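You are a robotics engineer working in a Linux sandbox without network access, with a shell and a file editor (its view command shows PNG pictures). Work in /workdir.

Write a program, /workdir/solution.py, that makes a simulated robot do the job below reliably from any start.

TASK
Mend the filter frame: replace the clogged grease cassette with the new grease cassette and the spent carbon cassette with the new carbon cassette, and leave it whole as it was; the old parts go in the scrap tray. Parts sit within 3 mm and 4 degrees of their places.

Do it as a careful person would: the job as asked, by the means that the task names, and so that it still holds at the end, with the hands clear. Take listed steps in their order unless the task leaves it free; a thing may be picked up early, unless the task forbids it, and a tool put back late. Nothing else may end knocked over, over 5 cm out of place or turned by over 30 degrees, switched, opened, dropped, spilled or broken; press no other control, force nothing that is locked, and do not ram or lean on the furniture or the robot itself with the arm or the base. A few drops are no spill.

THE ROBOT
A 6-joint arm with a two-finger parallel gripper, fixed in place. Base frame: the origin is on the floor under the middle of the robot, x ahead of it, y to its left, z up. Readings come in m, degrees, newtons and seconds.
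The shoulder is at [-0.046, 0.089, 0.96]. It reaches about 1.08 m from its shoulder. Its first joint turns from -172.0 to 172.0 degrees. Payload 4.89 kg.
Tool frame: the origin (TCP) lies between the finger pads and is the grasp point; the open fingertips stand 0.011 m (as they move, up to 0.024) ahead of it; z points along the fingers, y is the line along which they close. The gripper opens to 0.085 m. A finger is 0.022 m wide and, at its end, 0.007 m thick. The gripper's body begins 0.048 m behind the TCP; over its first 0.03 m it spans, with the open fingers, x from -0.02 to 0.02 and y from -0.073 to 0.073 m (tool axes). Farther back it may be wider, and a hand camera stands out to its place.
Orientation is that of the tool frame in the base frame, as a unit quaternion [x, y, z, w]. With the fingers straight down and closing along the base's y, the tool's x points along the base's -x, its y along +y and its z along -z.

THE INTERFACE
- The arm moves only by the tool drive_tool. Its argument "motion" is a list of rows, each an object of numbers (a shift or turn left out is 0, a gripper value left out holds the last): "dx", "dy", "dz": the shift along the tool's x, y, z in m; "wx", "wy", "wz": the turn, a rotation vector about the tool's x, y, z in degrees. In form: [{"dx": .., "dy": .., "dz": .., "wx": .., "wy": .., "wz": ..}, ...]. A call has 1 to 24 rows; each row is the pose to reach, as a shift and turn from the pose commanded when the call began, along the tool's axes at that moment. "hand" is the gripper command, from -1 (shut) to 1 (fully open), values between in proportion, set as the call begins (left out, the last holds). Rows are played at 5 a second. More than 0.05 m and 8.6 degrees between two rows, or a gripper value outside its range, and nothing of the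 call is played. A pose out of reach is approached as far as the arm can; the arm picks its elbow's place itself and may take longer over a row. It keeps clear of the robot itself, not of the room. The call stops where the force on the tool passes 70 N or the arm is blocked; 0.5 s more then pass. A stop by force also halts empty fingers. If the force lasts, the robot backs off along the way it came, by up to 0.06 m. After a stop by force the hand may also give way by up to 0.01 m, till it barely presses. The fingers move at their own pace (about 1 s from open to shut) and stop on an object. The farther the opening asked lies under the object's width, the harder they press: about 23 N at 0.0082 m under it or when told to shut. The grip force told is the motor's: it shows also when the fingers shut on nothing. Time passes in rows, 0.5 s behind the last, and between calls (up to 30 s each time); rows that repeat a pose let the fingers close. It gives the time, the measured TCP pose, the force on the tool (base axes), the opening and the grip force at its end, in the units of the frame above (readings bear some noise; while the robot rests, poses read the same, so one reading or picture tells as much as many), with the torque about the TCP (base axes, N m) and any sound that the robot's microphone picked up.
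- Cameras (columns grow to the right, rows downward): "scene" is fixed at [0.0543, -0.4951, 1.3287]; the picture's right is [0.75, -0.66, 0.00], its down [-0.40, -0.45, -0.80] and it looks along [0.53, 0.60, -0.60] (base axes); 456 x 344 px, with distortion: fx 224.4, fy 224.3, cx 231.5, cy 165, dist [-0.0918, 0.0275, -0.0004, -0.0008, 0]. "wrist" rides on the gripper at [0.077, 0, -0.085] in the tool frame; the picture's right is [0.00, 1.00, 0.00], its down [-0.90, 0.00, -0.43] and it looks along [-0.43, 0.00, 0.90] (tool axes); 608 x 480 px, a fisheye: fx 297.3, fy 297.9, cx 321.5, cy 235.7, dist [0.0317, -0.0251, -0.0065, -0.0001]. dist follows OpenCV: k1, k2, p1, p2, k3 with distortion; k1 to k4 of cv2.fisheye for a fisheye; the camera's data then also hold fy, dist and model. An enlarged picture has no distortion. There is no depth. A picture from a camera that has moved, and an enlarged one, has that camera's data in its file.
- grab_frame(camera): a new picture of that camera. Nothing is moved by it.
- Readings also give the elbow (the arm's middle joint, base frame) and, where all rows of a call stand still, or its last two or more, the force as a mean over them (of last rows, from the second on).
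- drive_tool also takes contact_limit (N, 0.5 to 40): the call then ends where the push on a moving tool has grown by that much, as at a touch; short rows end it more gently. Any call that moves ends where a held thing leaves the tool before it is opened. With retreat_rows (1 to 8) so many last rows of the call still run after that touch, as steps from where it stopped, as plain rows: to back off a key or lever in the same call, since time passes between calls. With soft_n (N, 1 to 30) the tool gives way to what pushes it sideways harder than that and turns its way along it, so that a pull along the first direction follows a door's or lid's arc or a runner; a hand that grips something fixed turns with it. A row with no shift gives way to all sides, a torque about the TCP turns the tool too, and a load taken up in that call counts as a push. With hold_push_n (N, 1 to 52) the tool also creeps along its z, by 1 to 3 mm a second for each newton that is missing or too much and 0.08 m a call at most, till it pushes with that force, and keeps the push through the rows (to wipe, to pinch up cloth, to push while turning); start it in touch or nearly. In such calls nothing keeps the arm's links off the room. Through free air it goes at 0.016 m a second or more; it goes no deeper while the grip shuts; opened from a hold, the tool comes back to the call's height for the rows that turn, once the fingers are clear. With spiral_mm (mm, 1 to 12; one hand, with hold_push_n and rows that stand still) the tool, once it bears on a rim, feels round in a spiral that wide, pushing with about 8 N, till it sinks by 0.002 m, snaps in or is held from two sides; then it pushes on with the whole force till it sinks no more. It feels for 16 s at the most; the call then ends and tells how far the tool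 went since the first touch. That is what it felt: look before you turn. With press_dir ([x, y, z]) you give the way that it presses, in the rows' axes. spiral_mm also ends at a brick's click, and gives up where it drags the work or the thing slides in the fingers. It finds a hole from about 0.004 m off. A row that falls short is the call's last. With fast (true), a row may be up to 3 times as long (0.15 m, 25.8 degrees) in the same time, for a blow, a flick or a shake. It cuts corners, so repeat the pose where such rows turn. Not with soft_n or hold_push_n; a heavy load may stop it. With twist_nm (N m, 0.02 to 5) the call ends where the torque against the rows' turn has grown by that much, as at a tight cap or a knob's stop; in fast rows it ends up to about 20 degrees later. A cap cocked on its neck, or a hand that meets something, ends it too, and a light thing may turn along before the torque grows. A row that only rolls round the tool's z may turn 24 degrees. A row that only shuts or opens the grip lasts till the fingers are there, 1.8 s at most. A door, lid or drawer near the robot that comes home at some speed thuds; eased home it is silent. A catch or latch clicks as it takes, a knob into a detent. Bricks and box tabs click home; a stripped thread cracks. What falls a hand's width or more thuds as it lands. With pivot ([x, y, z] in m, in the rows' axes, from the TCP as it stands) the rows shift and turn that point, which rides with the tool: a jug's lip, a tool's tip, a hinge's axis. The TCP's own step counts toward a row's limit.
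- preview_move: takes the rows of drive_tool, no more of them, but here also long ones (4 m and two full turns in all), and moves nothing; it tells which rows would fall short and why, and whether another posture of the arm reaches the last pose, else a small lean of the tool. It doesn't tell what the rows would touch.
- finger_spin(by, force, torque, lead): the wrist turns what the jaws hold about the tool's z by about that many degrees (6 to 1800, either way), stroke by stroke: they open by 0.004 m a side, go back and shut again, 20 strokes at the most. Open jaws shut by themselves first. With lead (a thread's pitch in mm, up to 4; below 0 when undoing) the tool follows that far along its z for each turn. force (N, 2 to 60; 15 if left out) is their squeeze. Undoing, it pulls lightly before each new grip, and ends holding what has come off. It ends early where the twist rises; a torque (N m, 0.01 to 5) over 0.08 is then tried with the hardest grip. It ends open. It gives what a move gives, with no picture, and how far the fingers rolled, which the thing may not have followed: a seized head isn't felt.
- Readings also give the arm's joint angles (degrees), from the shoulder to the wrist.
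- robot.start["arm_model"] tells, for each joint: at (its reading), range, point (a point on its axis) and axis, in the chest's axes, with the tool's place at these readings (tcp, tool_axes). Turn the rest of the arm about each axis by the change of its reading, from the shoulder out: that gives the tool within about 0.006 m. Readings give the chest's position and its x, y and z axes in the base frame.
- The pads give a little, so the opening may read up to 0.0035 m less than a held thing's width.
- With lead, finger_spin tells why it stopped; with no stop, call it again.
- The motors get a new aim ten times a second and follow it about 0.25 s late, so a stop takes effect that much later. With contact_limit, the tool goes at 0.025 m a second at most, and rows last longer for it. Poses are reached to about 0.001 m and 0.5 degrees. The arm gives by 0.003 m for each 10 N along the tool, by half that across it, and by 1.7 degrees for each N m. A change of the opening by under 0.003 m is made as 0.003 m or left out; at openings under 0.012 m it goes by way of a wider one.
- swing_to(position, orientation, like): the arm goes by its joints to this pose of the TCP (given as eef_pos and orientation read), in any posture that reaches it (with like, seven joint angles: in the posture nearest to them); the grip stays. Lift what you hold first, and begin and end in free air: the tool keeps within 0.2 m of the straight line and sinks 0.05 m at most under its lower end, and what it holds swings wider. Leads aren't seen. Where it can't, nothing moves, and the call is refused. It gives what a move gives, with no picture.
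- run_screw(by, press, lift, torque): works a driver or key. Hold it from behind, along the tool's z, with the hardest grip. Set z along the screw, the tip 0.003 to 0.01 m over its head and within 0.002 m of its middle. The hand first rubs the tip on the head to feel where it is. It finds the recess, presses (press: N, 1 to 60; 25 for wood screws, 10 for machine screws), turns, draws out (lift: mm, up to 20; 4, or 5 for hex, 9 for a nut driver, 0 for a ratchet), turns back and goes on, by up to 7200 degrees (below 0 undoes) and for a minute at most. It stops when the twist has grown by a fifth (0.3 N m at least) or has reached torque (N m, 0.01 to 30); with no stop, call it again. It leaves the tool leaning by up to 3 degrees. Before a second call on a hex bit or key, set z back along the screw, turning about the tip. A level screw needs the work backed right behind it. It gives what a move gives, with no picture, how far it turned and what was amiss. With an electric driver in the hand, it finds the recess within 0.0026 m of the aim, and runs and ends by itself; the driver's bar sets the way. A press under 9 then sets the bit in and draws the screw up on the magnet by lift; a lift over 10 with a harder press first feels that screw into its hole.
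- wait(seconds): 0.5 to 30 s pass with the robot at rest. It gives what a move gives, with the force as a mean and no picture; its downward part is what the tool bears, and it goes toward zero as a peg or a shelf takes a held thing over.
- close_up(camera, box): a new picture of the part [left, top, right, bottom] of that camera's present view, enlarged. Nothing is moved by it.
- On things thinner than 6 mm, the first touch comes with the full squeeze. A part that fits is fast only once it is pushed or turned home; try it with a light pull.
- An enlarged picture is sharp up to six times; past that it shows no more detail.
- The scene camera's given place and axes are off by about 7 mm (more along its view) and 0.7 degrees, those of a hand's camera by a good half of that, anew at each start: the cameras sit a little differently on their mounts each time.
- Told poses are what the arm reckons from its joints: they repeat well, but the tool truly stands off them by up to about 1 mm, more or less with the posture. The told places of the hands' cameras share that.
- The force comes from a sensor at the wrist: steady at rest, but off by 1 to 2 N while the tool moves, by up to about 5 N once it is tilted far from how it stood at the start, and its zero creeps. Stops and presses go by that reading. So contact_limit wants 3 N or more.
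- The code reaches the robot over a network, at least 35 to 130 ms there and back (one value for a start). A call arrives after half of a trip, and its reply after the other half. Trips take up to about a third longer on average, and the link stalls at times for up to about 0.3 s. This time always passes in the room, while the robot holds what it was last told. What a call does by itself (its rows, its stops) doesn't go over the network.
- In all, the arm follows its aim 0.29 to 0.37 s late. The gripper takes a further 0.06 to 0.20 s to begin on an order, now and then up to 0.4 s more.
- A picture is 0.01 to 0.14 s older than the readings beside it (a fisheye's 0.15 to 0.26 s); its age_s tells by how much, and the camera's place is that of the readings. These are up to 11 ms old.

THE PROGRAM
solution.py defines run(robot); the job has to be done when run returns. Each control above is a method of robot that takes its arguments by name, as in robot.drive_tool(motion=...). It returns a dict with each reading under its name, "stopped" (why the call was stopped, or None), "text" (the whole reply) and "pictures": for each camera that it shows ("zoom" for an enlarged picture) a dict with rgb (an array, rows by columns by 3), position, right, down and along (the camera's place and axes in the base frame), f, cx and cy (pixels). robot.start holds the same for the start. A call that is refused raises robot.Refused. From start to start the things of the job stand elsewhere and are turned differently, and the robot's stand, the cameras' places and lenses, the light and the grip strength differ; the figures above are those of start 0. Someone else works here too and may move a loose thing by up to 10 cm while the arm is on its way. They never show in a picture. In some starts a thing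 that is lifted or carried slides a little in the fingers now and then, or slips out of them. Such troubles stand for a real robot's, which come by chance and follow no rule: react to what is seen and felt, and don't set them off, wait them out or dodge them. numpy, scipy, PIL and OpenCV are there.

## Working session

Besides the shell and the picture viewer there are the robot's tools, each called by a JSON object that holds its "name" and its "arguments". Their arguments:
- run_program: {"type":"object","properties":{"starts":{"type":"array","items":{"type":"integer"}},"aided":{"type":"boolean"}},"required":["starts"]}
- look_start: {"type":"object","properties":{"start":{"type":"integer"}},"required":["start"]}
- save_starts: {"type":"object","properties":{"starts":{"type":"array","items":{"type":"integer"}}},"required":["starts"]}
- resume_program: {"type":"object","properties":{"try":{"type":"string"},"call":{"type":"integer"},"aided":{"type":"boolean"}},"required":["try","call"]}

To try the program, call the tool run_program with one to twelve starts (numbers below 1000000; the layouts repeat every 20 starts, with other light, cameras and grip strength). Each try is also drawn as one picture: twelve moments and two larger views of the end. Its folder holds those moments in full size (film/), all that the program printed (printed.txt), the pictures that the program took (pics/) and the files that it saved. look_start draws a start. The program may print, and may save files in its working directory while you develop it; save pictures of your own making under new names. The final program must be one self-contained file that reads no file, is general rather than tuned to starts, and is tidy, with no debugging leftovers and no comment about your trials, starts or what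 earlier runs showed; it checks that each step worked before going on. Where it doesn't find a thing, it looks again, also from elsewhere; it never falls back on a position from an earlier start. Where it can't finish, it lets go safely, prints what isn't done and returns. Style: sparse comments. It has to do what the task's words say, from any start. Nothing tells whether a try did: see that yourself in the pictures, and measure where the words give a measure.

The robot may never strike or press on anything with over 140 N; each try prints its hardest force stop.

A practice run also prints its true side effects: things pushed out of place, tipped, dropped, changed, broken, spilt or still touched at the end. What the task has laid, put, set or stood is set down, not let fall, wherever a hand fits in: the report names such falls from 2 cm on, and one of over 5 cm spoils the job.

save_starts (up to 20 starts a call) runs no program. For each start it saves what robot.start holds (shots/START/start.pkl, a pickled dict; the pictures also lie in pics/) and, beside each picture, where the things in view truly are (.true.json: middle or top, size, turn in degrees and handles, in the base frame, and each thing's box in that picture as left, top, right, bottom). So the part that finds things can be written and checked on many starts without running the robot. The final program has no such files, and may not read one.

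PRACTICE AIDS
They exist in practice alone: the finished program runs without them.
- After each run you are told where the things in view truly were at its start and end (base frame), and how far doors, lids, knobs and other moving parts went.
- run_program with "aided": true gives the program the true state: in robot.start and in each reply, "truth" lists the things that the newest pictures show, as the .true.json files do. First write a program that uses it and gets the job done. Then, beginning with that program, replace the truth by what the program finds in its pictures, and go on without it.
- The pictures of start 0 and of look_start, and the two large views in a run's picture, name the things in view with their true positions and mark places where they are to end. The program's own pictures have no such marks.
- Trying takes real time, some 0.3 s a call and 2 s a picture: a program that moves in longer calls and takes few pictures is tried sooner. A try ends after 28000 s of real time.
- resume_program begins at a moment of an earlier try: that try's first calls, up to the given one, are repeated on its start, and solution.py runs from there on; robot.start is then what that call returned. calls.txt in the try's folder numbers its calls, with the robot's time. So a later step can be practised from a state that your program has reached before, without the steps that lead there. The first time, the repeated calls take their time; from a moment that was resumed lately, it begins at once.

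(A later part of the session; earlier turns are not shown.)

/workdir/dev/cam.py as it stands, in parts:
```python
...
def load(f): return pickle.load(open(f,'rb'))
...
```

```bash
cd /workdir; ls; ls dev; wc -l dev/*.py; cat dev/vision.py
```

```text
dev
lay.py
pics
runs
shots
solution.py
start0
arm.py
base.py
cal17.pkl
cam.py
dots.pkl
e1.py
e2.py
e3.py
e4.py
learn.py
learned.pkl
mos.py
s1.py
s2.py
shapes_p.py
t1.py
t2.py
t3.py
t4.py
t5.py
t6.py
t7.py
t8.py
tools.py
vision.py
vision_old.py
   61 dev/arm.py
   82 dev/base.py
   34 dev/cam.py
   20 dev/e1.py
   27 dev/e2.py
   35 dev/e3.py
   79 dev/e4.py
   66 dev/learn.py
   13 dev/mos.py
   25 dev/s1.py
   12 dev/s2.py
   67 dev/shapes_p.py
   10 dev/t1.py
   33 dev/t2.py
    5 dev/t3.py
   29 dev/t4.py
   10 dev/t5.py
   13 dev/t6.py
   21 dev/t7.py
   17 dev/t8.py
   31 dev/tools.py
  465 dev/vision.py
  225 dev/vision_old.py
 1380 total
"""Mends the filter frame: strips it, scraps the two old cassettes and rebuilds it with the new ones."""
import cv2
import numpy as np
from scipy.optimize import least_squares
from scipy.spatial.transform import Rotation

MM = 0.001
EX, EY, EZ = np.eye(3)


# ---------------------------------------------------------------- poses (4 x 4, metres and degrees)

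def pose(p=(0, 0, 0), yaw=0.0, pitch=0.0, roll=0.0):
    T = np.eye(4)
    T[:3, :3] = Rotation.from_euler('ZYX', [yaw, pitch, roll], degrees=True).as_matrix()
    T[:3, 3] = p
    return T


def inv(T):
    return np.linalg.inv(T)


def apply(T, P):
    return np.asarray(P) @ T[:3, :3].T + T[:3, 3]


def yaw_of(T):
    return np.degrees(np.arctan2(-T[0, 1], T[1, 1]))


def tilt_of(T):
    return np.degrees(np.arccos(min(1.0, abs(T[2, 2]))))


def wrap(angle, period=360.0):
    return (angle + period / 2) % period - period / 2


def twist(x):
    T = np.eye(4)
    T[:3, :3] = Rotation.from_rotvec(x[3:]).as_matrix()
    T[:3, 3] = x[:3]
    return T


def untwist(T):
    return np.r_[T[:3, 3], Rotation.from_matrix(T[:3, :3]).as_rotvec()]


def spread(*mm_and_degrees):
    s = np.array(mm_and_degrees, float)
    return np.r_[s[:3] * MM, np.radians(s[3:])]


# ---------------------------------------------------------------- edge models of the parts

# Colour axes, and for each tone the axes along which a part may differ from what lies beside it.
AXES = np.array([[.33, .34, .33], [-.33, -.34, -.33], [-.7, 0, .7], [.7, 0, -.7], [.8, -.8, 0], [-.8, .8, 0]], np.float32)
BRIGHT, DARK, BLUE, YELLOW, RED, GREEN, PALE, BLACK, ANY = range(9)
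TONES = np.vstack([np.eye(6), [1, 0, 1, 0, 0, 0], [0, 1, 1, 0, 1, 0], [1, 1, 1, 1, 0, 0]]).astype(np.float32)
NONE, PAINT = -1, 1e6


class Shape:
    """Edge samples and solid boxes, given in mm: x to the frame's flap, y across, z up from the underside.

    A sample lies between a face and the side that looks outward. Its tone holds where it is a silhouette,
    its crease tone where the side shows too. Key samples serve the wide search."""

    def __init__(self):
        self.rows, self.solids = [], []

    def edge(self, p, q, face, out, tone, crease=NONE, depth=0.0, radius=0.0, step=4.0, weight=1.0, key=False):
        p, q = np.array(p, float), np.array(q, float)
        n = max(1, int(np.linalg.norm(q - p) / step + 0.4))
        for s in (np.arange(n) + 0.5) / n:
            self.rows.append(((p + s * (q - p)) * MM, face, out, tone, crease, depth * MM, radius * MM, weight, key))

    def line(self, p, q, out, tone, face=EZ, **kw):
        self.edge(p, q, face, out, tone, tone, PAINT, **kw)

    @staticmethod
    def sides(lo, hi, z, trim=1.0):
        for k in (0, 1):
            for corner, sign in ((lo, -1), (hi, 1)):
                p, q = np.array([lo[0] + trim, lo[1] + trim, z]), np.array([hi[0] - trim, hi[1] - trim, z])
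                p[k] = q[k] = corner[k]
                yield p, q, np.eye(3)[k] * sign

    def solid(self, lo, hi, T=np.eye(4)):
        self.solids.append((inv(T), np.array(lo) * MM, np.array(hi) * MM))

    def slab(self, lo, hi, tone, crease=NONE, trim=1.0, **kw):
        self.solid(lo, hi)
        for p, q, out in self.sides(lo, hi, hi[2], trim):
            self.edge(p, q, EZ, out, tone, crease, hi[2] - lo[2], key=True, **kw)
        for p, q, out in self.sides(lo, hi, lo[2] + 1, trim):
            self.edge(p, q, out, -EZ, PALE if tone == BRIGHT else tone, weight=0.5, **kw)

    def tab(self, lo, hi, tone, weight, standing=True, radius=2.0):
        self.solid(lo, hi)
        lo, hi = np.array(lo, float) + radius, np.array(hi, float) - radius
        faces = [(k, s) for k in range(3) for s in (-1, 1) if not (standing and (k, s) == (2, -1))]
        for i, a in faces:
            for j, b in faces:
                if i != j:
                    p, q = lo.copy(), hi.copy()
                    p[i] = q[i] = (hi if a > 0 else lo)[i]
                    p[j] = q[j] = (hi if b > 0 else lo)[j]
                    self.edge(p, q, np.eye(3)[i] * a, np.eye(3)[j] * b, tone, radius=radius, step=2.5, weight=weight,
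                              key=(i, a) == (2, 1) and tone != ANY)

    def done(self, half_x, half_y, colour, lo, hi, z):
        """Closes the model with its footprint and a patch of its top that shows its colour."""
        self.points, self.face, self.out, self.tone, self.crease, self.depth, self.radius, self.weight, self.key = (
            np.array(column) for column in zip(*self.rows))
        self.corners = np.array([[1, 1, 0], [1, -1, 0], [-1, -1, 0], [-1, 1, 0]]) * [half_x, half_y, 0] * MM
        self.colour = colour
        self.patch = np.array([(x, y, z) for x in np.linspace(lo[0], hi[0], 7) for y in np.linspace(lo[1], hi[1], 7)]) * MM
        return self


def frame_shape():
    s = Shape()
    for sign in (-1, 1):
        s.solid((sign * 87 - 6, -133, 0), (sign * 87 + 6, 133, 21))
        s.solid((-93, sign * 127 - 6, 0), (93, sign * 127 + 6, 21))
        for y in (-103, -27, 27, 103):
            s.solid((sign * 87 - 5, y - 5.5, 21), (sign * 87 + 5, y + 5.5, 28))
    for p, q, out in s.sides((-93, -133), (93, 133), 21.1):
        if out[0] <= 0:
            s.edge(p, q, EZ, out, BRIGHT, BRIGHT, 21, key=True)
    for p, q, out in s.sides((-81, -121), (81, 121), 21.1):
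        s.line(p, q, -out, BRIGHT, key=True)
    for i in range(4):
        for j in range(23):
            x, y = (i - 1.5) * 38.03 + 0.1, (j - 11) * 9.81 + 0.1
            for p, q, out in s.sides((x - 14.76, y - 2.5), (x + 14.76, y + 2.5), 3.9):
                s.line(p, q, out, DARK, step=24, weight=0.6)
    flap = pose((0.1021, 0, 0.0225), pitch=-70.1)
    s.solid((-3, -133, -2.5), (61.6, 133, 0), flap)
    for lo, hi, sign in (((0, -133.3), (61.6, 133.3), 1), ((12.2, -39.2), (38.9, 39.2), -1)):
        for p, q, out in s.sides(lo, hi, 0):
            if sign < 0 or out[0] >= 0:
                s.line(apply(flap, p * MM) / MM, apply(flap, q * MM) / MM, sign * flap[:3, :3] @ out, PALE,
                       face=flap[:3, 2], weight=0.3)
    return s.done(93, 133, 'white', (-88, 126), (88, 128), 21.1)


def grease_shape(colour, tone, dots):
    s = Shape()
    s.slab((-63, -120, 0), (80, 120, 4.6), tone)
    s.slab((-80, -120, 0), (-60, 120, 15.7), tone, BRIGHT)
    s.rows = [r for r in s.rows if not (abs(r[0][0] + 63 * MM) < 1e-6 and abs(r[0][1]) < 119.5 * MM)]
    s.tab((-75.9, -13, 14), (-64, 13, 38), ANY, 0.3)
    for k in range(14):
        for start in range(-85 + 30 * (k % 2), 80, 60):
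            a = np.array([start, 114 - 17.32 * k, 5.0])
            b = a + 20 * EX
            for p, step in ((a, (4, 0, 0)), (b, (2, -3.464, 0)), (a, (-2, -3.464, 0))):
                across = np.cross(step, EZ) / 4
                for dot in p + np.outer((1, 2, 3, 4), step):
                    if -53 < dot[0] < 74 and abs(dot[1]) < 112:
                        for sign in (-1, 1):
                            s.line(dot + sign * 1.1 * across, dot + sign * 1.1 * across, sign * across, dots, weight=0.5)
    return s.done(80, 120, colour, (-72, -108), (70, 108), 5)


def carbon_shape(colour, tone, detail):
    s = Shape()
    s.slab((-69, -120, 0), (69, 120, 7.3), tone)
    s.solid((-69, -9, 0), (69, 9, 11))
    for p, q, out in s.sides((-69, -8.9), (69, 8.9), 11):
        s.edge(p, q, EZ, out, ANY, weight=detail)
    s.tab((-25, -4.8, 9), (25, 4.8, 31), ANY, detail)
    return s.done(69, 120, colour, (-58, -108), (58, 108), 7.4)


def grid_shape():
    s = Shape()
    s.slab((-69, -55, 0), (69, 55, 3), PALE)
    s.rows = [r for r in s.rows if r[2][2] >= 0]
    s.tab((-19.9, -4.9, 2), (19.9, 4.9, 21), BLUE, 1.5)
    xs, ys = np.arange(-4, 5) * 17.25, np.arange(-3.5, 4) * 15.68
    for i in range(8):
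        for j in range(7):
            lo = max(xs[i] + 1.2, -64.8), max(ys[j] + 1.2, -50.8)
            hi = min(xs[i + 1] - 1.2, 64.8), min(ys[j + 1] - 1.2, 50.8)
            for p, q, out in s.sides(lo, hi, 3, trim=2):
                s.edge(p, q, EZ, -out, PALE, step=6, weight=0.7)
    return s.done(69, 55, 'blue', (-16, -1.5), (16, 1.5), 21.1)


def retainer_shape():
    s = Shape()
    for y in (-38, 38):
        s.solid((-92, y - 1, 1), (92, y + 1, 3))
        for sign in (-1, 1):
            s.line((-90, y, 2), (90, y, 2), sign * EY, ANY, radius=1.2, weight=0.6, key=True)
            s.line((sign * 91.5, y, 2), (sign * 91.5, y, 2), sign * EX, ANY)
    s.tab((-5.9, -23.8, 29.7), (5.9, 23.8, 41.8), RED, 2.0, standing=False)
    return s.done(92, 40, 'red', (-2, -19), (2, 19), 41.9)


def tray_shape():
    s = Shape()
    s.slab((-190, -145, 0), (190, 145, 40), GREEN, trim=20, step=8)
    s.solids = []
    for sign in (-1, 1):
        s.solid((sign * 188 - 2, -145, 0), (sign * 188 + 2, 145, 40))
        s.solid((-190, sign * 143 - 2, 0), (190, sign * 143 + 2, 40))
    return s.done(190, 145, 'green', (-170, -125), (170, 125), 4)


def hand_shape(width):
    s = Shape()
    w = width / MM / 2
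    back = 13 * (w / 42.5) ** 3
    for sign in (-1, 1):
        for x, y0, y1, z in ((13, w - 1.5, w + 9, 25.5 - back), (15, w - 1.5, w + 13, 6 - back),
                             (19, w - 1.5, w + 32, -22 - back / 2), (20, 0.6 * w, 54 + w / 2, -40), (20, 0, 75, -53)):
            y0, y1 = sorted((sign * y0, sign * y1))
            s.solid((-x, y0, -100), (x, y1, z))
    return s


# ---------------------------------------------------------------- pictures and pose fitting

class View:
    """A wrist picture; mount is the shared correction to the told place of the camera."""

    def __init__(self, pic, tool, width, mount):
        self.pic, self.tool, self.mount = pic, tool, mount
        self.hand = (hand_shape(width), tool)
        self.told = np.eye(4)
        self.told[:3] = np.array([pic['right'], pic['down'], pic['along'], pic['position']]).T
        self.told[:3, :3] = Rotation.from_matrix(self.told[:3, :3]).as_matrix()
        self.image = cv2.GaussianBlur(np.asarray(pic['rgb'], np.float32), (0, 0), 0.6)

    @property
    def camera(self):
        return self.told @ self.mount

    def project(self, P):
        pic, q = self.pic, apply(inv(self.camera), P)
        r = np.hypot(q[..., 0], q[..., 1]) + 1e-12
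        t = np.arctan2(r, q[..., 2])
        k, t2 = pic['dist'], np.minimum(t, 1.2) ** 2
        d = t * (1 + t2 * (k[0] + t2 * (k[1] + t2 * (k[2] + t2 * k[3]))))
        uv = q[..., :2] * (d / r)[..., None] * [pic['f'], pic['fy']] + [pic['cx'], pic['cy']]
        h, w = self.image.shape[:2]
        return uv, (t < 1.05) & (uv[..., 0] > 3) & (uv[..., 0] < w - 4) & (uv[..., 1] > 3) & (uv[..., 1] < h - 4)

    def sample(self, uv):
        uv = uv.astype(np.float32)
        return cv2.remap(self.image, uv[..., 0], uv[..., 1], cv2.INTER_CUBIC, borderMode=cv2.BORDER_REPLICATE)

    def hidden(self, P, bodies):
        hit = np.zeros(P.shape[:-1], bool)
        for shape, T in bodies:
            to_body = inv(T)
            for local, lo, hi in shape.solids:
                M = local @ to_body
                eye = apply(M, self.camera[:3, 3])
                ray = apply(M, P) - eye + 1e-12
                a, b = (lo - eye) / ray, (hi - eye) / ray
                near, far = np.minimum(a, b).max(-1), np.maximum(a, b).min(-1)
                hit |= (near < far) & (near < 1) & (far > 0)
        return hit

    def plan(self, xs, ys, z, bodies=()):
        """The plane at height z seen from straight above, and where it shows."""
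        P = np.stack(np.broadcast_arrays(xs[:, None], ys[None], z), -1)
        uv, inside = self.project(P)
        hidden = self.hidden(P[::2, ::2], [self.hand, *bodies]).repeat(2, 0).repeat(2, 1)[:len(xs), :len(ys)]
        return self.sample(uv), inside & ~hidden


class Contour:
    """The visible edge samples of a posed shape in one view, with the edge strength across each."""

    def __init__(self, view, shape, T, others, reach):
        P, A, B = apply(T, shape.points), shape.face @ T[:3, :3].T, shape.out @ T[:3, :3].T
        v = view.camera[:3, 3] - P
        dist = np.linalg.norm(v, axis=1)
        v /= dist[:, None]
        a, b = (A * v).sum(1), (B * v).sum(1)
        side_shows = (b > 0) & (shape.depth < PAINT * MM)
        wide = (shape.crease != NONE) & (shape.depth * b * view.pic['f'] / dist > 3.5)
        m = (a[:, None] * B - b[:, None] * A) / (np.hypot(a, b)[:, None] + 1e-9)
        P = P + m * shape.radius[:, None]
        uv, inside = view.project(P)
        i = np.flatnonzero(inside & (a > 0.02) & (~side_shows | wide))
        P, m, v, uv = P[i], m[i], v[i], uv[i]
        seen = ~view.hidden(P + 0.3 * MM * m + 1.5 * MM * v, [(shape, T)])
        seen &= ~view.hidden(P + 2.5 * MM * v + 1.2 * MM * np.array([m, -m]), [view.hand, *others]).any(0)
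        i, P, m, uv = i[seen], P[seen], m[seen], uv[seen]
        D = np.stack([view.project(P + 1e-5 * e)[0] - uv for e in (EX, EY, EZ)], -1) / 1e-5
        along = np.einsum('nij,nj->ni', D, np.cross(A[i], B[i]))
        along /= np.linalg.norm(along, axis=1, keepdims=True) + 1e-9
        n = along[:, ::-1] * [1, -1]
        n *= np.sign(np.einsum('ni,nij,nj->n', n, D, m))[:, None]
        self.index, self.points, self.uv, self.weight = i, P, uv, shape.weight[i]
        self.crosswise = np.abs(shape.out[i, 1] + shape.face[i, 1]) > 0.7
        self.gain = np.einsum('ni,nij->nj', n, D)
        steps = np.arange(-reach - 0.5, reach + 0.6, 0.5)
        self.steps = steps[1:-1]
        s = self.strength = np.zeros((len(i), len(self.steps)), np.float32)
        if len(i):
            line = uv[:, None] + steps[:, None] * n[:, None]
            profile = sum(view.sample(line + k * along[:, None]) for k in (-0.8, 0, 0.8)) / 3
            tone = TONES[np.where(side_shows[i], shape.crease[i], shape.tone[i])]
            s[:] = (((profile[:, :-2] - profile[:, 2:]) @ AXES.T) * tone[:, None]).max(-1).clip(0)
        top = np.zeros(s.shape, bool)
        top[:, 1:-1] = (s[:, 1:-1] >= s[:, :-2]) & (s[:, 1:-1] > s[:, 2:]) & (s[:, 1:-1] > 2)
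        self.peaks = top * s / (s + 7)

    def jacobian(self, anchor):
        """Pixels that each sample moves across its edge for a twist of the body about the anchor."""
        R = anchor[:3, :3]
        return np.hstack([self.gain @ R, np.cross(self.points - anchor[:3, 3], self.gain) @ R])

    def match(self, width):
        s = self.strength
        k = (self.peaks * s ** 0.5 * np.exp(-0.5 * (self.steps / width) ** 2)).argmax(1).clip(1, len(self.steps) - 2)
        rows = np.arange(len(k))
        left, mid, right = (s[rows, k + d] for d in (-1, 0, 1))
        offset = self.steps[k] + ((left - right) / np.minimum(left - 2 * mid + right, -1e-6) / 4).clip(-0.25, 0.25)
        return offset, self.peaks[rows, k] / (1 + (offset / (0.7 * width)) ** 4)


def scatter(contours, anchor, sigma, rng):
    """The twist within about 2.5 sigma that puts most samples on edges, by a narrowing random search."""
    J = np.vstack([c.jacobian(anchor) for c in contours])
    peaks, weight = np.vstack([c.peaks for c in contours]), np.concatenate([c.weight for c in contours])
    keep = np.argsort(rng.exponential(size=len(weight)) / weight)[:350]
    J, peaks = J[keep].astype(np.float32), peaks[keep] * weight[keep, None] ** 0.5
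    rows, last = np.arange(len(keep)), peaks.shape[1] - 1
    scale = np.maximum(np.sqrt((J ** 2).mean(0)), 1e-6)
    x = rng.uniform(-2.5, 2.5, (6000, 6)) * sigma
    x[:1500] *= rng.uniform(0, 1, (1500, 1))
    for width in (5.0, 3.0, 2.0, 1.5):
        soft = peaks.copy()
        for d in range(1, int(2 * width)):
            fade = 1 - d / (2 * width)
            soft[:, d:] = np.maximum(soft[:, d:], fade * peaks[:, :-d])
            soft[:, :-d] = np.maximum(soft[:, :-d], fade * peaks[:, d:])
        soft[:, [0, -1]] = 0
        k = (2 * x.astype(np.float32) @ J.T + last / 2 + 0.5).clip(0, last).astype(int)
        score = soft[rows, k].mean(1) * np.exp(-0.004 * ((x / sigma) ** 2).sum(1))
        best = x[np.argsort(-score)[:60]]
        x = np.vstack([best, best.repeat(50, 0) + rng.normal(size=(3000, 6)) * np.minimum(0.25 * width / scale, 0.5 * sigma)])
    return best[0]


def fit(views, shape, T, others, sigma, anchor=None):
    """Refines a pose that is uncertain by sigma about the anchor. Returns it with its quality, 0 to 1."""
    anchor = T if anchor is None else anchor
    local, x = inv(anchor) @ T, np.zeros(6)
    rng = np.random.default_rng(0)

    def contours(reach):
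        return [Contour(view, shape, anchor @ twist(x) @ local, others, reach) for view in views]

    for part in (1.0, 0.3):
        found = contours(40 if part == 1 else 14)
        if sum(len(c.points) for c in found) < 20:
            return T, 0.0
        x = untwist(twist(x) @ twist(scatter(found, anchor @ twist(x), sigma * part, rng)))
    for width in (2.5, 1.8, 1.4, 1.2):
        H, g = np.diag(4 / sigma ** 2), -4 * x / sigma ** 2
        found = contours(5)
        for c in found:
            (r, w), J = c.match(width), c.jacobian(anchor @ twist(x))
            H, g = H + J.T @ (J * (w * c.weight)[:, None]), g + J.T @ (w * c.weight * r)
        x = untwist(twist(x) @ twist(np.linalg.solve(H, g)))
    found = contours(3)
    w, weight, crosswise = (np.concatenate(a) for a in zip(*[(c.match(1.6)[1], c.weight, c.crosswise) for c in found]))
    quality = min((w * weight)[k].sum() / (weight[k].sum() + 2) for k in (crosswise, ~crosswise))
    return anchor @ twist(x) @ local, quality


def sweep(view, shape, centre, radius, others=(), count=6):
    """Level poses within a radius of the centre at which the shape's key edges show, best first."""
    cell, pad = 2.5 * MM, int(np.abs(shape.corners).sum(1).max() / (2.5 * MM)) + 2
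    n = int(radius / cell)
    xs, ys = (c + np.arange(-n - pad, n + pad + 1) * cell for c in centre[:2])
    key = np.flatnonzero(shape.key)
    key = key[np.argsort(np.random.default_rng(0).exponential(size=len(key)) / shape.weight[key])[:100]]
    P = shape.points[key] + shape.out[key] * shape.radius[key, None]
    levels = np.round(P[:, 2] / (8 * MM)).astype(int)
    facing = np.degrees(np.arctan2(shape.out[key, 1], shape.out[key, 0]))
    maps = {}
    for level in set(levels):
        image, shows = view.plan(xs, ys, centre[2] + P[levels == level, 2].mean(), others)
        shows = cv2.erode(shows.astype(np.uint8), np.ones((3, 3))) > 0
        gx, gy = (cv2.Sobel(image, cv2.CV_32F, *d, scale=0.25) @ AXES.T for d in ((0, 1), (1, 0)))
        for tone in set(shape.tone[key][levels == level]):
            ux, uy = gx[..., TONES[tone] > 0], gy[..., TONES[tone] > 0]
            for k in range(16):
                c, s = np.cos(k * np.pi / 8), np.sin(k * np.pi / 8)
                r = (-(ux * c + uy * s) - 1.2 * np.abs(uy * c - ux * s)).max(-1).clip(0)
                r = cv2.GaussianBlur(cv2.dilate(r / (r + 12), np.ones((3, 3))), (3, 3), 0.7)
                maps[level, tone, k] = np.where(shows, r, 0.2).astype(np.float32)
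    best, best_yaw = np.zeros((2, 2 * n + 1, 2 * n + 1), np.float32)
    for yaw in np.arange(-180, 180, 3.0):
        total = np.zeros_like(best)
        at = np.round(apply(pose(yaw=yaw), P)[:, :2] / cell).astype(int) + pad
        for (i, j), level, tone, angle in zip(at, levels, shape.tone[key], facing + yaw):
            total += maps[level, tone, int(round(angle / 22.5)) % 16][i:i + 2 * n + 1, j:j + 2 * n + 1]
        best_yaw[total > best] = yaw
        best = np.maximum(best, total)
    found = []
    for _ in range(count):
        i, j = np.unravel_index(best.argmax(), best.shape)
        found.append(pose((xs[i + pad], ys[j + pad], centre[2]), best_yaw[i, j]))
        best[max(0, i - 6):i + 7, max(0, j - 6):j + 7] = 0
    return found


def colour_share(view, shape, T, others):
    """How much of the shape's patch shows its colour; a hidden patch tells nothing against it."""
    P = apply(T, shape.patch)
    uv, inside = view.project(P)
    seen = inside & ~view.hidden(P + MM * EZ, [view.hand, (shape, T), *others])
    if seen.sum() < 8:
        return 1.0
    r, g, b = view.sample(uv[seen][None])[0].T.clip(1)
    light = g / np.percentile(view.image[..., 1], 92)
    plain = (b > 0.72 * r) & (r > 0.84 * g) & (b < 1.35 * r)
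    return {'red': r > 1.7 * g, 'blue': b > 1.3 * r, 'green': r < 0.84 * g, 'yellow': b < 0.74 * g,
            'white': plain & (light > 0.55), 'grey': plain, 'black': plain & (light < 0.65)}[shape.colour].mean()


def calibrate(views, sightings):
    """Corrects the camera's mount so that the sightings of one level body agree, and returns its pose."""
    relative = [inv(view.camera) @ T for view, T in zip(views, sightings)]

    def unpack(x):
        return twist(x[:6]), pose(sightings[0][:3, 3] + x[6:9], yaw_of(sightings[0]) + x[9])

    def misfit(x):
        mount, body = unpack(x)
        errors = [untwist(inv(body) @ view.told @ mount @ C) / spread(0.3, 0.3, 0.4, 0.2, 0.2, 0.1)
                  for view, C in zip(views, relative)]
        return np.r_[np.ravel(errors), x[:6] / spread(4, 4, 6, 0.6, 0.6, 0.6)]

    views[0].mount[:], body = unpack(least_squares(misfit, np.zeros(10), loss='soft_l1', x_scale='jac').x)
    return body


def bare_table(views, xs, ys, z):
    """Where two views agree on the grain of a surface at height z and show no edge on it."""
    def blur(image, sigma):
        return cv2.GaussianBlur(image, (0, 0), sigma)

    bare, grain = True, []
    for view in views:
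        image, shows = view.plan(xs, ys, z)
        image = blur(np.log(image.clip(0) + 10), 1)
        bare &= shows & (np.hypot(*np.gradient(image, axis=(0, 1))).max(-1) < 0.09)
        grain.append((image - blur(image, 3)).mean(-1).clip(-0.03, 0.03))
    a, b = grain
    return bare & (blur(a * b, 4) > 0.3 * blur(a * a + b * b, 4) + 5e-6)
```

```bash
cd /workdir; cat dev/arm.py; cat dev/tools.py; cat dev/s2.py
```

```text
# ---------------------------------------------------------------- the arm

class Unfinished(Exception):
    """The job can't go on."""


class Setback(Exception):
    """A step failed, and the part has to be fetched anew."""


def downward(p, yaw=0.0, lean=0.0):
    return pose(p, yaw, 180 + lean)


def raised(T, dz):
    return pose(dz * EZ) @ T


def line(A, B, step, pivot=np.zeros(3)):
    """Tool poses from A to B that take the pivot straight there and never wind the wrist past its back."""
    a, b = yaw_of(A), yaw_of(B)
    p, q = apply(A, pivot), apply(B, pivot)
    first, last = pose(yaw=-a) @ A, pose(yaw=-b) @ B
    tip = np.r_[0, 0, 0, untwist(last @ inv(first))[3:]]
    turn = np.hypot(b - a, np.degrees(np.linalg.norm(tip)))
    n = int(max(np.linalg.norm(q - p) / step, turn / 7.5)) + 1
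    poses = []
    for s in np.arange(1, n + 1) / n:
        T = pose(yaw=a + s * (b - a)) @ twist(s * tip) @ first
        T[:3, 3] = p + s * (q - p) - T[:3, :3] @ pivot
        poses.append(T)
    return poses


class Arm:
    def __init__(self, robot):
        self.robot, self.mount = robot, np.eye(4)
        self.note(robot.start)

    def note(self, reply):
        self.tool = pose(reply['eef_pos'])
        self.tool[:3, :3] = Rotation.from_quat(reply['orientation']).as_matrix()
        self.width, self.force, self.stopped = reply['width'], np.array(reply['force']), reply['stopped']
        self.heard = str(reply.get('heard', ''))

    def drive(self, poses, **options):
        for i in range(0, len(poses), 22):
            rows = [untwist(inv(self.tool) @ T) / spread(1e3, 1e3, 1e3, 1, 1, 1) for T in poses[i:i + 22]]
            motion = [dict(zip(('dx', 'dy', 'dz', 'wx', 'wy', 'wz'), row.tolist())) for row in rows]
            self.note(self.robot.drive_tool(motion=motion, **options))
            if self.stopped:
                break

    def move(self, goal, step=0.035, **options):
        self.drive(line(self.tool, goal, step) + [goal] * 2, **options)

    def look(self):
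        reply = self.robot.grab_frame(camera='wrist')
        return View(reply['pictures']['wrist'], self.tool, self.width, self.mount)
import pickle,sys
sys.path.insert(0,'/workdir/dev')
from vision import *
def loadview(f,mount):
    d=pickle.load(open(f,'rb'))
    T=np.eye(4); T[:3,:3]=d['R']; T[:3,3]=d['p']
    v=View(d['pic'],T,d.get('w',0.085),mount); v.name=f; v.truth=d.get('truth'); return v
def draw(view,bodies,scale=2,crop=None,match=True):
    im=cv2.resize(np.asarray(view.pic['rgb'])[:,:,::-1],None,fx=scale,fy=scale,interpolation=cv2.INTER_CUBIC)
    for k,(s,T) in enumerate(bodies):
        c=Contour(view,s,T,bodies[:k]+bodies[k+1:],3)
        r,w=c.match(1.5)
        for uv,ri,wi in zip(c.uv,r,w):
            col=(0,255,0) if wi>0 and abs(ri)<1 else (0,0,255)
            cv2.circle(im,tuple(np.round(((uv+.5)*scale-.5)*16).astype(int)),14,col,-1,cv2.LINE_AA,4)
    return im
SH=dict(F=frame_shape(),E=grease_shape('white',BRIGHT,DARK),Eo=grease_shape('yellow',YELLOW,RED),C=carbon_shape('black',BLACK,0.1),Co=carbon_shape('grey',ANY,0.7),G=grid_shape(),R=retainer_shape(),T=tray_shape())
def fmt(T): 
    e=Rotation.from_matrix(T[:3,:3]).as_euler('ZYX',degrees=True)
    return '[%.1f %.1f %.1f] yaw %.2f p %.2f r %.2f'%(*(T[:3,3]*1000),*e)

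KEY={'filter frame':('F',(-.016,0,0)),'new grease cassette':('E',0),'clogged grease cassette':('Eo',0),'new carbon cassette':('C',0),'spent carbon cassette':('Co',0),'backing grid':('G',0),'wire retainer':('R',0),'scrap tray':('T',0)}
def truthbodies(truth):
    out=[]
    for t in truth:
        if t['name']=='scrap': out.append(('T',pose((*t['top'][:2],0.752),t['yaw']+90)))
        elif t['name'] in KEY and t['name']!='scrap tray':
            k,off=KEY[t['name']]
            T=pose((*t['centre'][:2],t['foot_top_z'][0]+(0.0005 if k=='R' else 0)),t['yaw']+90)
            out.append((k,T@pose(off) if off else T))
    return out

def run(robot):
    arm = Arm(robot)
    G = downward((0.62, 0.25, 0.98), 3)
    arm.move(G, hand=-0.2)
    log = open('log.txt', 'w')
    for key, d in (('wz', 0.1), ('wx', 0.1), ('wy', 0.1), ('dx', 0.0002), ('dy', 0.0002), ('dz', 0.0002)):
        for k in range(24):
            r = robot.drive_tool(motion=[{key: d if k < 14 else -d}] * 2)
            arm.note(r)
            print(key, k, ' '.join('%5.2f' % v for v in untwist(inv(G) @ arm.tool) / spread(1, 1, 1, 1, 1, 1)), r['joint angles'], file=log)
        robot.drive_tool(motion=[{key: -4 * d}] * 2)
```

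```bash
cd /workdir; cat dev/e4.py; cat dev/base.py; cat dev/s1.py; cat dev/t8.py; cat dev/t7.py; ls runs; ls runs/006_start17 | head -80
```

```text
def views(a, name, P, zoom=True):
    for k, (yaw, tilt, d, h) in enumerate([(0, 25, 0.0, 0.12), (90, 0, 0.03, 0.13), (-90, 0, 0.03, 0.13), (0, -15, 0.07, 0.11)]):
        R = rz(yaw) @ ry(tilt) @ DOWN
        p = np.array([P[0], P[1], 0.76 + h]) - rz(yaw) @ [d, 0, 0]
        a.go(p, R, hand=1, hold=2)
        a.snap(f'{name}_{k}')
        if zoom:
            a.snap(f'{name}_{k}z', box=[160, 20, 480, 340])


def pick(a, name, P, yaw):
    a.go([P[0], P[1], 0.89], rz(yaw) @ DOWN, hand=-0.2)
    a.go(P, step=0.02, hold=1)
    a.say(name + ' at')
    a.grip(0)
    a.say(name + ' grip')
    a.snap(name + '_grip')
    a.go(a.cp + [0, 0, 0.03], step=0.01, hold=3)
    a.say(name + ' lift')
    a.snap(name + '_lift'); a.tell(name.split('_')[0], 'frame')
    a.go([P[0], P[1], 0.89])


def put(a, name, P, yaw, lim=4):
    a.go([P[0], P[1], 0.89], rz(yaw) @ DOWN)
    a.go([P[0], P[1], P[2] + 0.03], hold=3)
    a.say(name + ' over')
    a.snap(name + '_over'); a.tell(name.split('_')[0])
    a.go([P[0], P[1], P[2] - 0.012], step=0.003, contact_limit=lim)
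    a.say(name + ' down')
    print(a.r['text'].split('\n')[:3])
    a.go(a.cp, hold=2)
    a.say(name + ' still')
    a.grip(0.034)
    a.go([P[0], P[1], 0.89])
    a.snap(name + '_put'); a.tell(name.split('_')[0], 'frame')


def run(robot):
    a = Arm(robot)
    X, Y = 0.608, 0.247
    a.go([X, Y, 0.95], DOWN)
    views(a, 'full', [X, Y])
    pick(a, 'retainer_a', [X, Y + .065, 0.818], 90)
    put(a, 'retainer_ap', [0.42, -0.36, 0.818 - 0.033], 90)
    views(a, 'ret', [0.42, -0.36])
    pick(a, 'retainer_b', [X, Y - .065, 0.818], 90)
    put(a, 'retainer_bp', [0.42, -0.48, 0.818 - 0.033], 90)
    views(a, 'grids', [X, Y])
    pick(a, 'grid_a', [X + .01, Y + .065, 0.799], 0)
    put(a, 'grid_ap', [0.82, 0.32, 0.799 - 0.017], 0)
    pick(a, 'grid_b', [X + .01, Y - .065, 0.799], 0)
    put(a, 'grid_bp', [0.42, -0.62, 0.799 - 0.029], 0)
    views(a, 'grid', [0.42, -0.62])
    views(a, 'carb', [X, Y])
    pick(a, 'carbon_o', [X + .01, Y, 0.799], 0)
    put(a, 'carbon_op', [0.785, 0.544, 0.799 - 0.005], 0)
    views(a, 'grea', [X, Y])
    pick(a, 'grease_o', [X - .07, Y, 0.799], 90)
    put(a, 'grease_op', [0.535, 0.544, 0.799], 90)
    views(a, 'empty', [X, Y])
    views(a, 'ng', [0.587, -0.066])
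    pick(a, 'grease_n', [0.587 - .07, -0.066, 0.795], 90)
    put(a, 'grease_np', [X - .07, Y, 0.799], 90)
    views(a, 'ngin', [X, Y], False)
    views(a, 'nc', [0.823, -0.121])
    pick(a, 'carbon_n', [0.823, -0.121, 0.790], 98)
    put(a, 'carbon_np', [X + .01, Y, 0.799], 0)
    views(a, 'ncin', [X, Y], False)
    pick(a, 'grid_a2', [0.82, 0.32, 0.799 - 0.017], 0)
    put(a, 'grid_a2p', [X + .01, Y + .065, 0.799], 0)
    pick(a, 'grid_b2', [0.42, -0.62, 0.799 - 0.029], 0)
    put(a, 'grid_b2p', [X + .01, Y - .065, 0.799], 0)
    pick(a, 'retainer_a2', [0.42, -0.36, 0.818 - 0.033], 90)
    put(a, 'retainer_a2p', [X, Y + .065, 0.818], 90, 25)
    pick(a, 'retainer_b2', [0.42, -0.48, 0.818 - 0.033], 90)
    put(a, 'retainer_b2p', [X, Y - .065, 0.818], 90, 25)
    views(a, 'done', [X, Y], False)
import pickle
import numpy as np
import cv2
from scipy.spatial.transform import Rotation as Rot

DOWN = np.diag([-1.0, 1.0, -1.0])


def rz(deg):
    return Rot.from_euler('z', deg, degrees=True).as_matrix()


def ry(deg):
    return Rot.from_euler('y', deg, degrees=True).as_matrix()


def rx(deg):
    return Rot.from_euler('x', deg, degrees=True).as_matrix()


class Arm:
    def __init__(self, robot):
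        self.robot = robot
        self.take(robot.start)
        self.cp, self.cR = self.p.copy(), self.R.copy()

    def take(self, r):
        self.r = r
        self.p = np.array(r['eef_pos'], float)
        self.R = Rot.from_quat(r['orientation']).as_matrix()
        self.f = np.array(r['force'], float)
        self.w = r['width']
        return r

    def rows(self, poses):
        out = []
        for p, R in poses:
            d = self.cR.T @ (p - self.cp)
            w = Rot.from_matrix(self.cR.T @ R).as_rotvec(degrees=True)
            out.append(dict(zip(('dx', 'dy', 'dz', 'wx', 'wy', 'wz'), map(float, (*d, *w)))))
        return out

    def go(self, p, R=None, step=0.04, turn=8.0, hold=0, **kw):
        p = np.array(p, float)
        R = self.cR if R is None else R
        y0, y1 = [np.degrees(np.arctan2(-M[0, 1], M[1, 1])) for M in (self.cR, R)]
        T0, T1 = rz(-y0) @ self.cR, rz(-y1) @ R
        w = Rot.from_matrix(T1 @ T0.T).as_rotvec()
        n = int(max(1, np.ceil(np.linalg.norm(p - self.cp) / step), np.ceil(np.hypot(y1 - y0, np.degrees(np.linalg.norm(w))) / turn)))
        poses = [(self.cp + (p - self.cp) * k / n, rz(y0 + (y1 - y0) * k / n) @ Rot.from_rotvec(w * k / n).as_matrix() @ T0) for k in range(1, n + 1)]
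        poses += [poses[-1]] * hold
        for i in range(0, len(poses), 20):
            part = poses[i:i + 20]
            r = self.take(self.robot.drive_tool(motion=self.rows(part), **kw))
            if r['stopped']:
                self.cp, self.cR = self.p.copy(), self.R.copy()
                break
            self.cp, self.cR = part[-1]
            if np.linalg.norm(self.cp - self.p) > 0.02:
                print(r['text'])
                raise RuntimeError('short')
        return r

    def grip(self, width, n=1):
        return self.go(self.cp, hand=float(np.clip(width / 0.085 * 2 - 1, -1, 1)), hold=n - 1)

    def snap(self, name, cam='wrist', box=None):
        r = self.robot.grab_frame(camera=cam) if box is None else self.robot.close_up(camera=cam, box=box)
        pic = r['pictures'][cam if box is None else 'zoom']
        cv2.imwrite(name + '.png', pic['rgb'][:, :, ::-1])
        pickle.dump(dict(pic=pic, p=self.p, R=self.R, w=self.w, truth=r.get('truth')), open(name + '.pkl', 'wb'))
        self.truth = r.get('truth')
        return pic

    def tell(self, *names):
        for t in self.truth or []:
            if any(n in t['name'] for n in names):
                print('    ', t['name'], t.get('centre'), t.get('yaw'), t.get('tilt'), t.get('foot_top_z'))

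    def say(self, tag=''):
        r = self.r
        print(tag, 't %.1f' % r['t'], np.round(self.p, 4), 'cmd', np.round(self.cp, 4), 'F', self.f, 'T', r['wrist_torque'], 'w', self.w, r['gripper_force'], r['stopped'], {k: v for k, v in r.items() if 'sound' in k or 'hear' in k} or '')

import pickle
def run(robot):
    arm = Arm(robot)
    n = [0]
    def look(name):
        reply = robot.grab_frame(camera='wrist')
        pic = reply['pictures']['wrist']
        pickle.dump(dict(pic=pic, p=arm.tool[:3, 3], R=arm.tool[:3, :3], w=arm.width, truth=reply.get('truth')), open(name + '.pkl', 'wb'))
        return View(pic, arm.tool, arm.width, arm.mount), reply.get('truth')
    def go(T):
        arm.move(T, hand=1.0)
        print(np.round(untwist(inv(T) @ arm.tool) / spread(1, 1, 1, 1, 1, 1), 2), arm.stopped)
    go(downward((0.56, 0.25, 1.2)))
    v, truth = look('s0')
    t = [x for x in truth if x['name'] == 'filter frame'][0]
    F = pose((*t['centre'][:2], 0.752), t['yaw'] + 90) @ pose((-0.016, 0, 0))
    x, y = F[:2, 3]
    go(downward((0.60, y - 0.45, 1.15))); look('s1')
    go(downward((0.50, y - 0.62, 1.15))); look('s2')
    go(downward((0.60, y - 0.62, 1.15))); look('s3')
    go(F @ downward((0.0, -0.1, 0.25)))
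    for k, (yaw, lean, back, up) in enumerate([(0, 20, 0.01, 0.14), (80, 0, 0.03, 0.14), (0, -20, 0.08, 0.13), (-80, 0, 0.03, 0.14)]):
        go(F @ pose(yaw=yaw) @ downward((-back, 0, up), 0, lean)); look(f'c{k}')
    go(downward((x - 0.12, y + 0.2, 1.0))); look('t0')
from tools import *
SEAT=[('Eo',(0,0,4)),('Co',(10,0,9)),('G',(10,65,17)),('G',(10,-65,17)),('R',(0,65,21.5)),('R',(0,-65,21.5))]
def stack(F): return [(SH[k],F@pose(np.array(p)*MM)) for k,p in SEAT]
for s in list(range(12))+[17]:
    m=np.eye(4)
    vs=[loadview(f'/workdir/runs/007_start{s}/c{k}.pkl' if s<17 else f'/workdir/runs/006_start17/full_{k}.pkl',m) for k in range(4)]
    F0=[T for k,T in truthbodies(vs[0].truth) if k=='F'][0]
    F=F0@pose((0.003,-0.003,0.004),0.7)
    out=[]
    for it,sg in enumerate((spread(4,4,6,.6,.6,1),spread(1,1,1,.3,.3,.3))):
        r=[fit([v],SH['F'],F,stack(F),sg) for v in vs]
        F=calibrate(vs,[T for T,q in r])
        out.append((untwist(m)/spread(1,1,1,1,1,1)).round(1))
    r=[fit([v],SH['F'],F,stack(F),spread(1,1,1,.3,.3,.3)) for v in vs]
    e=np.array([untwist(inv(F)@T)/spread(1,1,1,1,1,1) for T,q in r])
    print(s,*out,'F-truth',((F-F0)[:3,3]*1e3).round(1),'rms',np.sqrt((e**2).mean(0)).round(2),'q',np.round([q for T,q in r],2))
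    pickle.dump((m,F),open(f'/tmp/cal{s}.pkl','wb'))
from tools import *
import glob,collections
res=collections.defaultdict(list)
files=[f'/workdir/runs/007_start{s}/{n}.pkl' for s in range(12) for n in('s0','s1','c0','c1','c2','t0')]+[f'/workdir/runs/006_start17/{n}_{k}.pkl' for n in('carb','grea','empty','ret','grid','nc') for k in range(4)]
for f in files:
    v=loadview(f,np.eye(4)); B=truthbodies(v.truth)
    for i,(k,T) in enumerate(B):
        others=[(SH[a],b) for j,(a,b) in enumerate(B) if j!=i]
        if k in('Co','Eo') and '007' in f: continue
        if k in 'GRF':
            T,q=fit([v],SH[k],T,others,spread(2,2,3,.2,.2,.7))
        P=apply(T,SH[k].patch); uv,ins=v.project(P)
        ok=ins&~v.hidden(P+[0,0,0.001],[v.hand,(SH[k],T)]+others)
        if ok.sum()<20: continue
        c=v.sample(uv[ok][None])[0]; m=np.median(c,0)
        ref=np.percentile(v.image[20:300,100:500].mean(-1),[50,90])
        res[k].append([m[0]/m[1],m[2]/m[1],m[2]/m[0],m.mean(),m.mean()/ref[0],m.mean()/ref[1]])
    P=np.array([[v.tool[0,3],v.tool[1,3],0.752]])
for k,r in res.items():
    r=np.array(r); print(k,len(r))
    for j,n in enumerate(('r/g','b/g','b/r','mean','/med','/p90')): print('    ',n,np.percentile(r[:,j],[0,5,50,95,100]).round(2))
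002_start1
003_start17
004_start17
005_start17
006_start17
007_start0
007_start1
007_start10
007_start11
007_start2
007_start3
007_start4
007_start5
007_start6
007_start7
007_start8
007_start9
008_start1
008_start3
009_start1
calls.txt
carb_0.pkl
carb_0.png
carb_0z.pkl
carb_0z.png
carb_1.pkl
carb_1.png
carb_1z.pkl
carb_1z.png
carb_2.pkl
carb_2.png
carb_2z.pkl
carb_2z.png
carb_3.pkl
carb_3.png
carb_3z.pkl
carb_3z.png
carbon_n_grip.pkl
carbon_n_grip.png
carbon_n_lift.pkl
carbon_n_lift.png
carbon_np_over.pkl
carbon_np_over.png
carbon_np_put.pkl
carbon_np_put.png
carbon_o_grip.pkl
carbon_o_grip.png
carbon_o_lift.pkl
carbon_o_lift.png
carbon_op_over.pkl
carbon_op_over.png
carbon_op_put.pkl
carbon_op_put.png
done_0.pkl
done_0.png
done_1.pkl
done_1.png
done_2.pkl
done_2.png
done_3.pkl
done_3.png
empty_0.pkl
empty_0.png
empty_0z.pkl
empty_0z.png
empty_1.pkl
empty_1.png
empty_1z.pkl
empty_1z.png
empty_2.pkl
empty_2.png
empty_2z.pkl
empty_2z.png
empty_3.pkl
empty_3.png
empty_3z.pkl
empty_3z.png
film
film.png
full_0.pkl
full_0.png
full_0z.pkl
full_0z.png
full_1.pkl
full_1.png
full_1z.pkl
full_1z.png
full_2.pkl
full_2.png
full_2z.pkl
full_2z.png
full_3.pkl
full_3.png
full_3z.pkl
full_3z.png
grea_0.pkl
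grea_0.png
grea_0z.pkl
grea_0z.png
grea_1.pkl
```

View /workdir/start0/pics/000_scene.png

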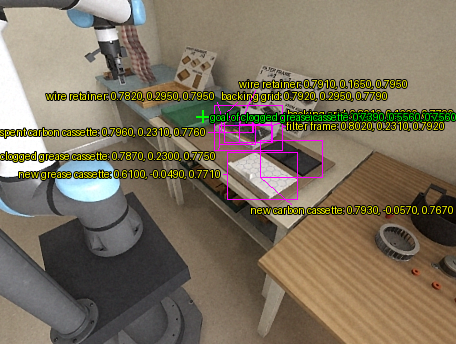

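View /workdir/start0/pics/000_wrist.png

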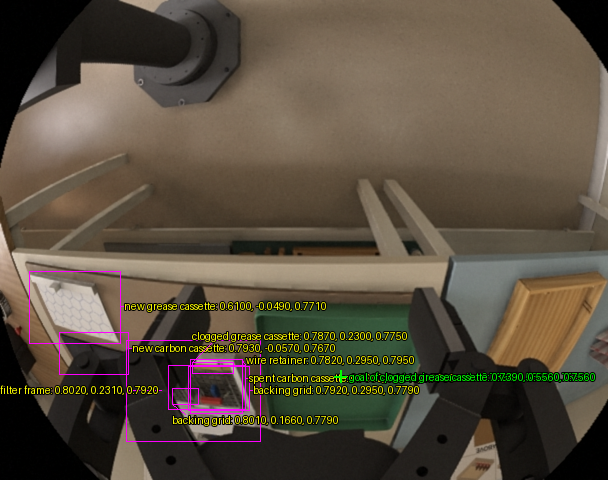

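```bash
cd /workdir; cat dev/mos.py; python3 - <<'E'
import cv2,numpy as np
fs=['runs/007_start0/s0','runs/007_start0/s1','runs/007_start0/s2','runs/007_start8/s0','runs/007_start8/s1','runs/007_start8/t0']
import pickle
ims=[pickle.load(open(f+'.pkl','rb'))['pic']['rgb'][:,:,::-1] for f in fs]
cv2.imwrite('/tmp/a.png',np.vstack([np.hstack(ims[:3]),np.hstack(ims[3:])]))
fs=['retainer_a2p_over','grid_a2p_over','carbon_np_over','grease_np_over','carbon_op_put','grease_op_put']
ims=[cv2.imread('runs/006_start17/'+f+'.png') for f in fs]
cv2.imwrite('/tmp/b.png',np.vstack([np.hstack(ims[:3]),np.hstack(ims[3:])]))
E
```

```text
import sys,cv2,numpy as np
out,cols,size=sys.argv[1],int(sys.argv[2]),int(sys.argv[3])
ims=[]
for f in sys.argv[4:]:
    rot=f.endswith('^')
    im=cv2.imread(f.rstrip('^'))
    if rot: im=im[::-1,::-1]
    s=size/im.shape[1]
    ims.append(cv2.resize(im,None,fx=s,fy=s,interpolation=cv2.INTER_CUBIC if s>1 else cv2.INTER_AREA))
H=max(i.shape[0] for i in ims)
ims=[np.pad(i[:, :size],((0,H-i.shape[0]),(0,size-i[:, :size].shape[1]),(0,0))) for i in ims]
while len(ims)%cols: ims.append(np.zeros_like(ims[0]))
cv2.imwrite(out,np.vstack([np.hstack(ims[i:i+cols]) for i in range(0,len(ims),cols)]))
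```

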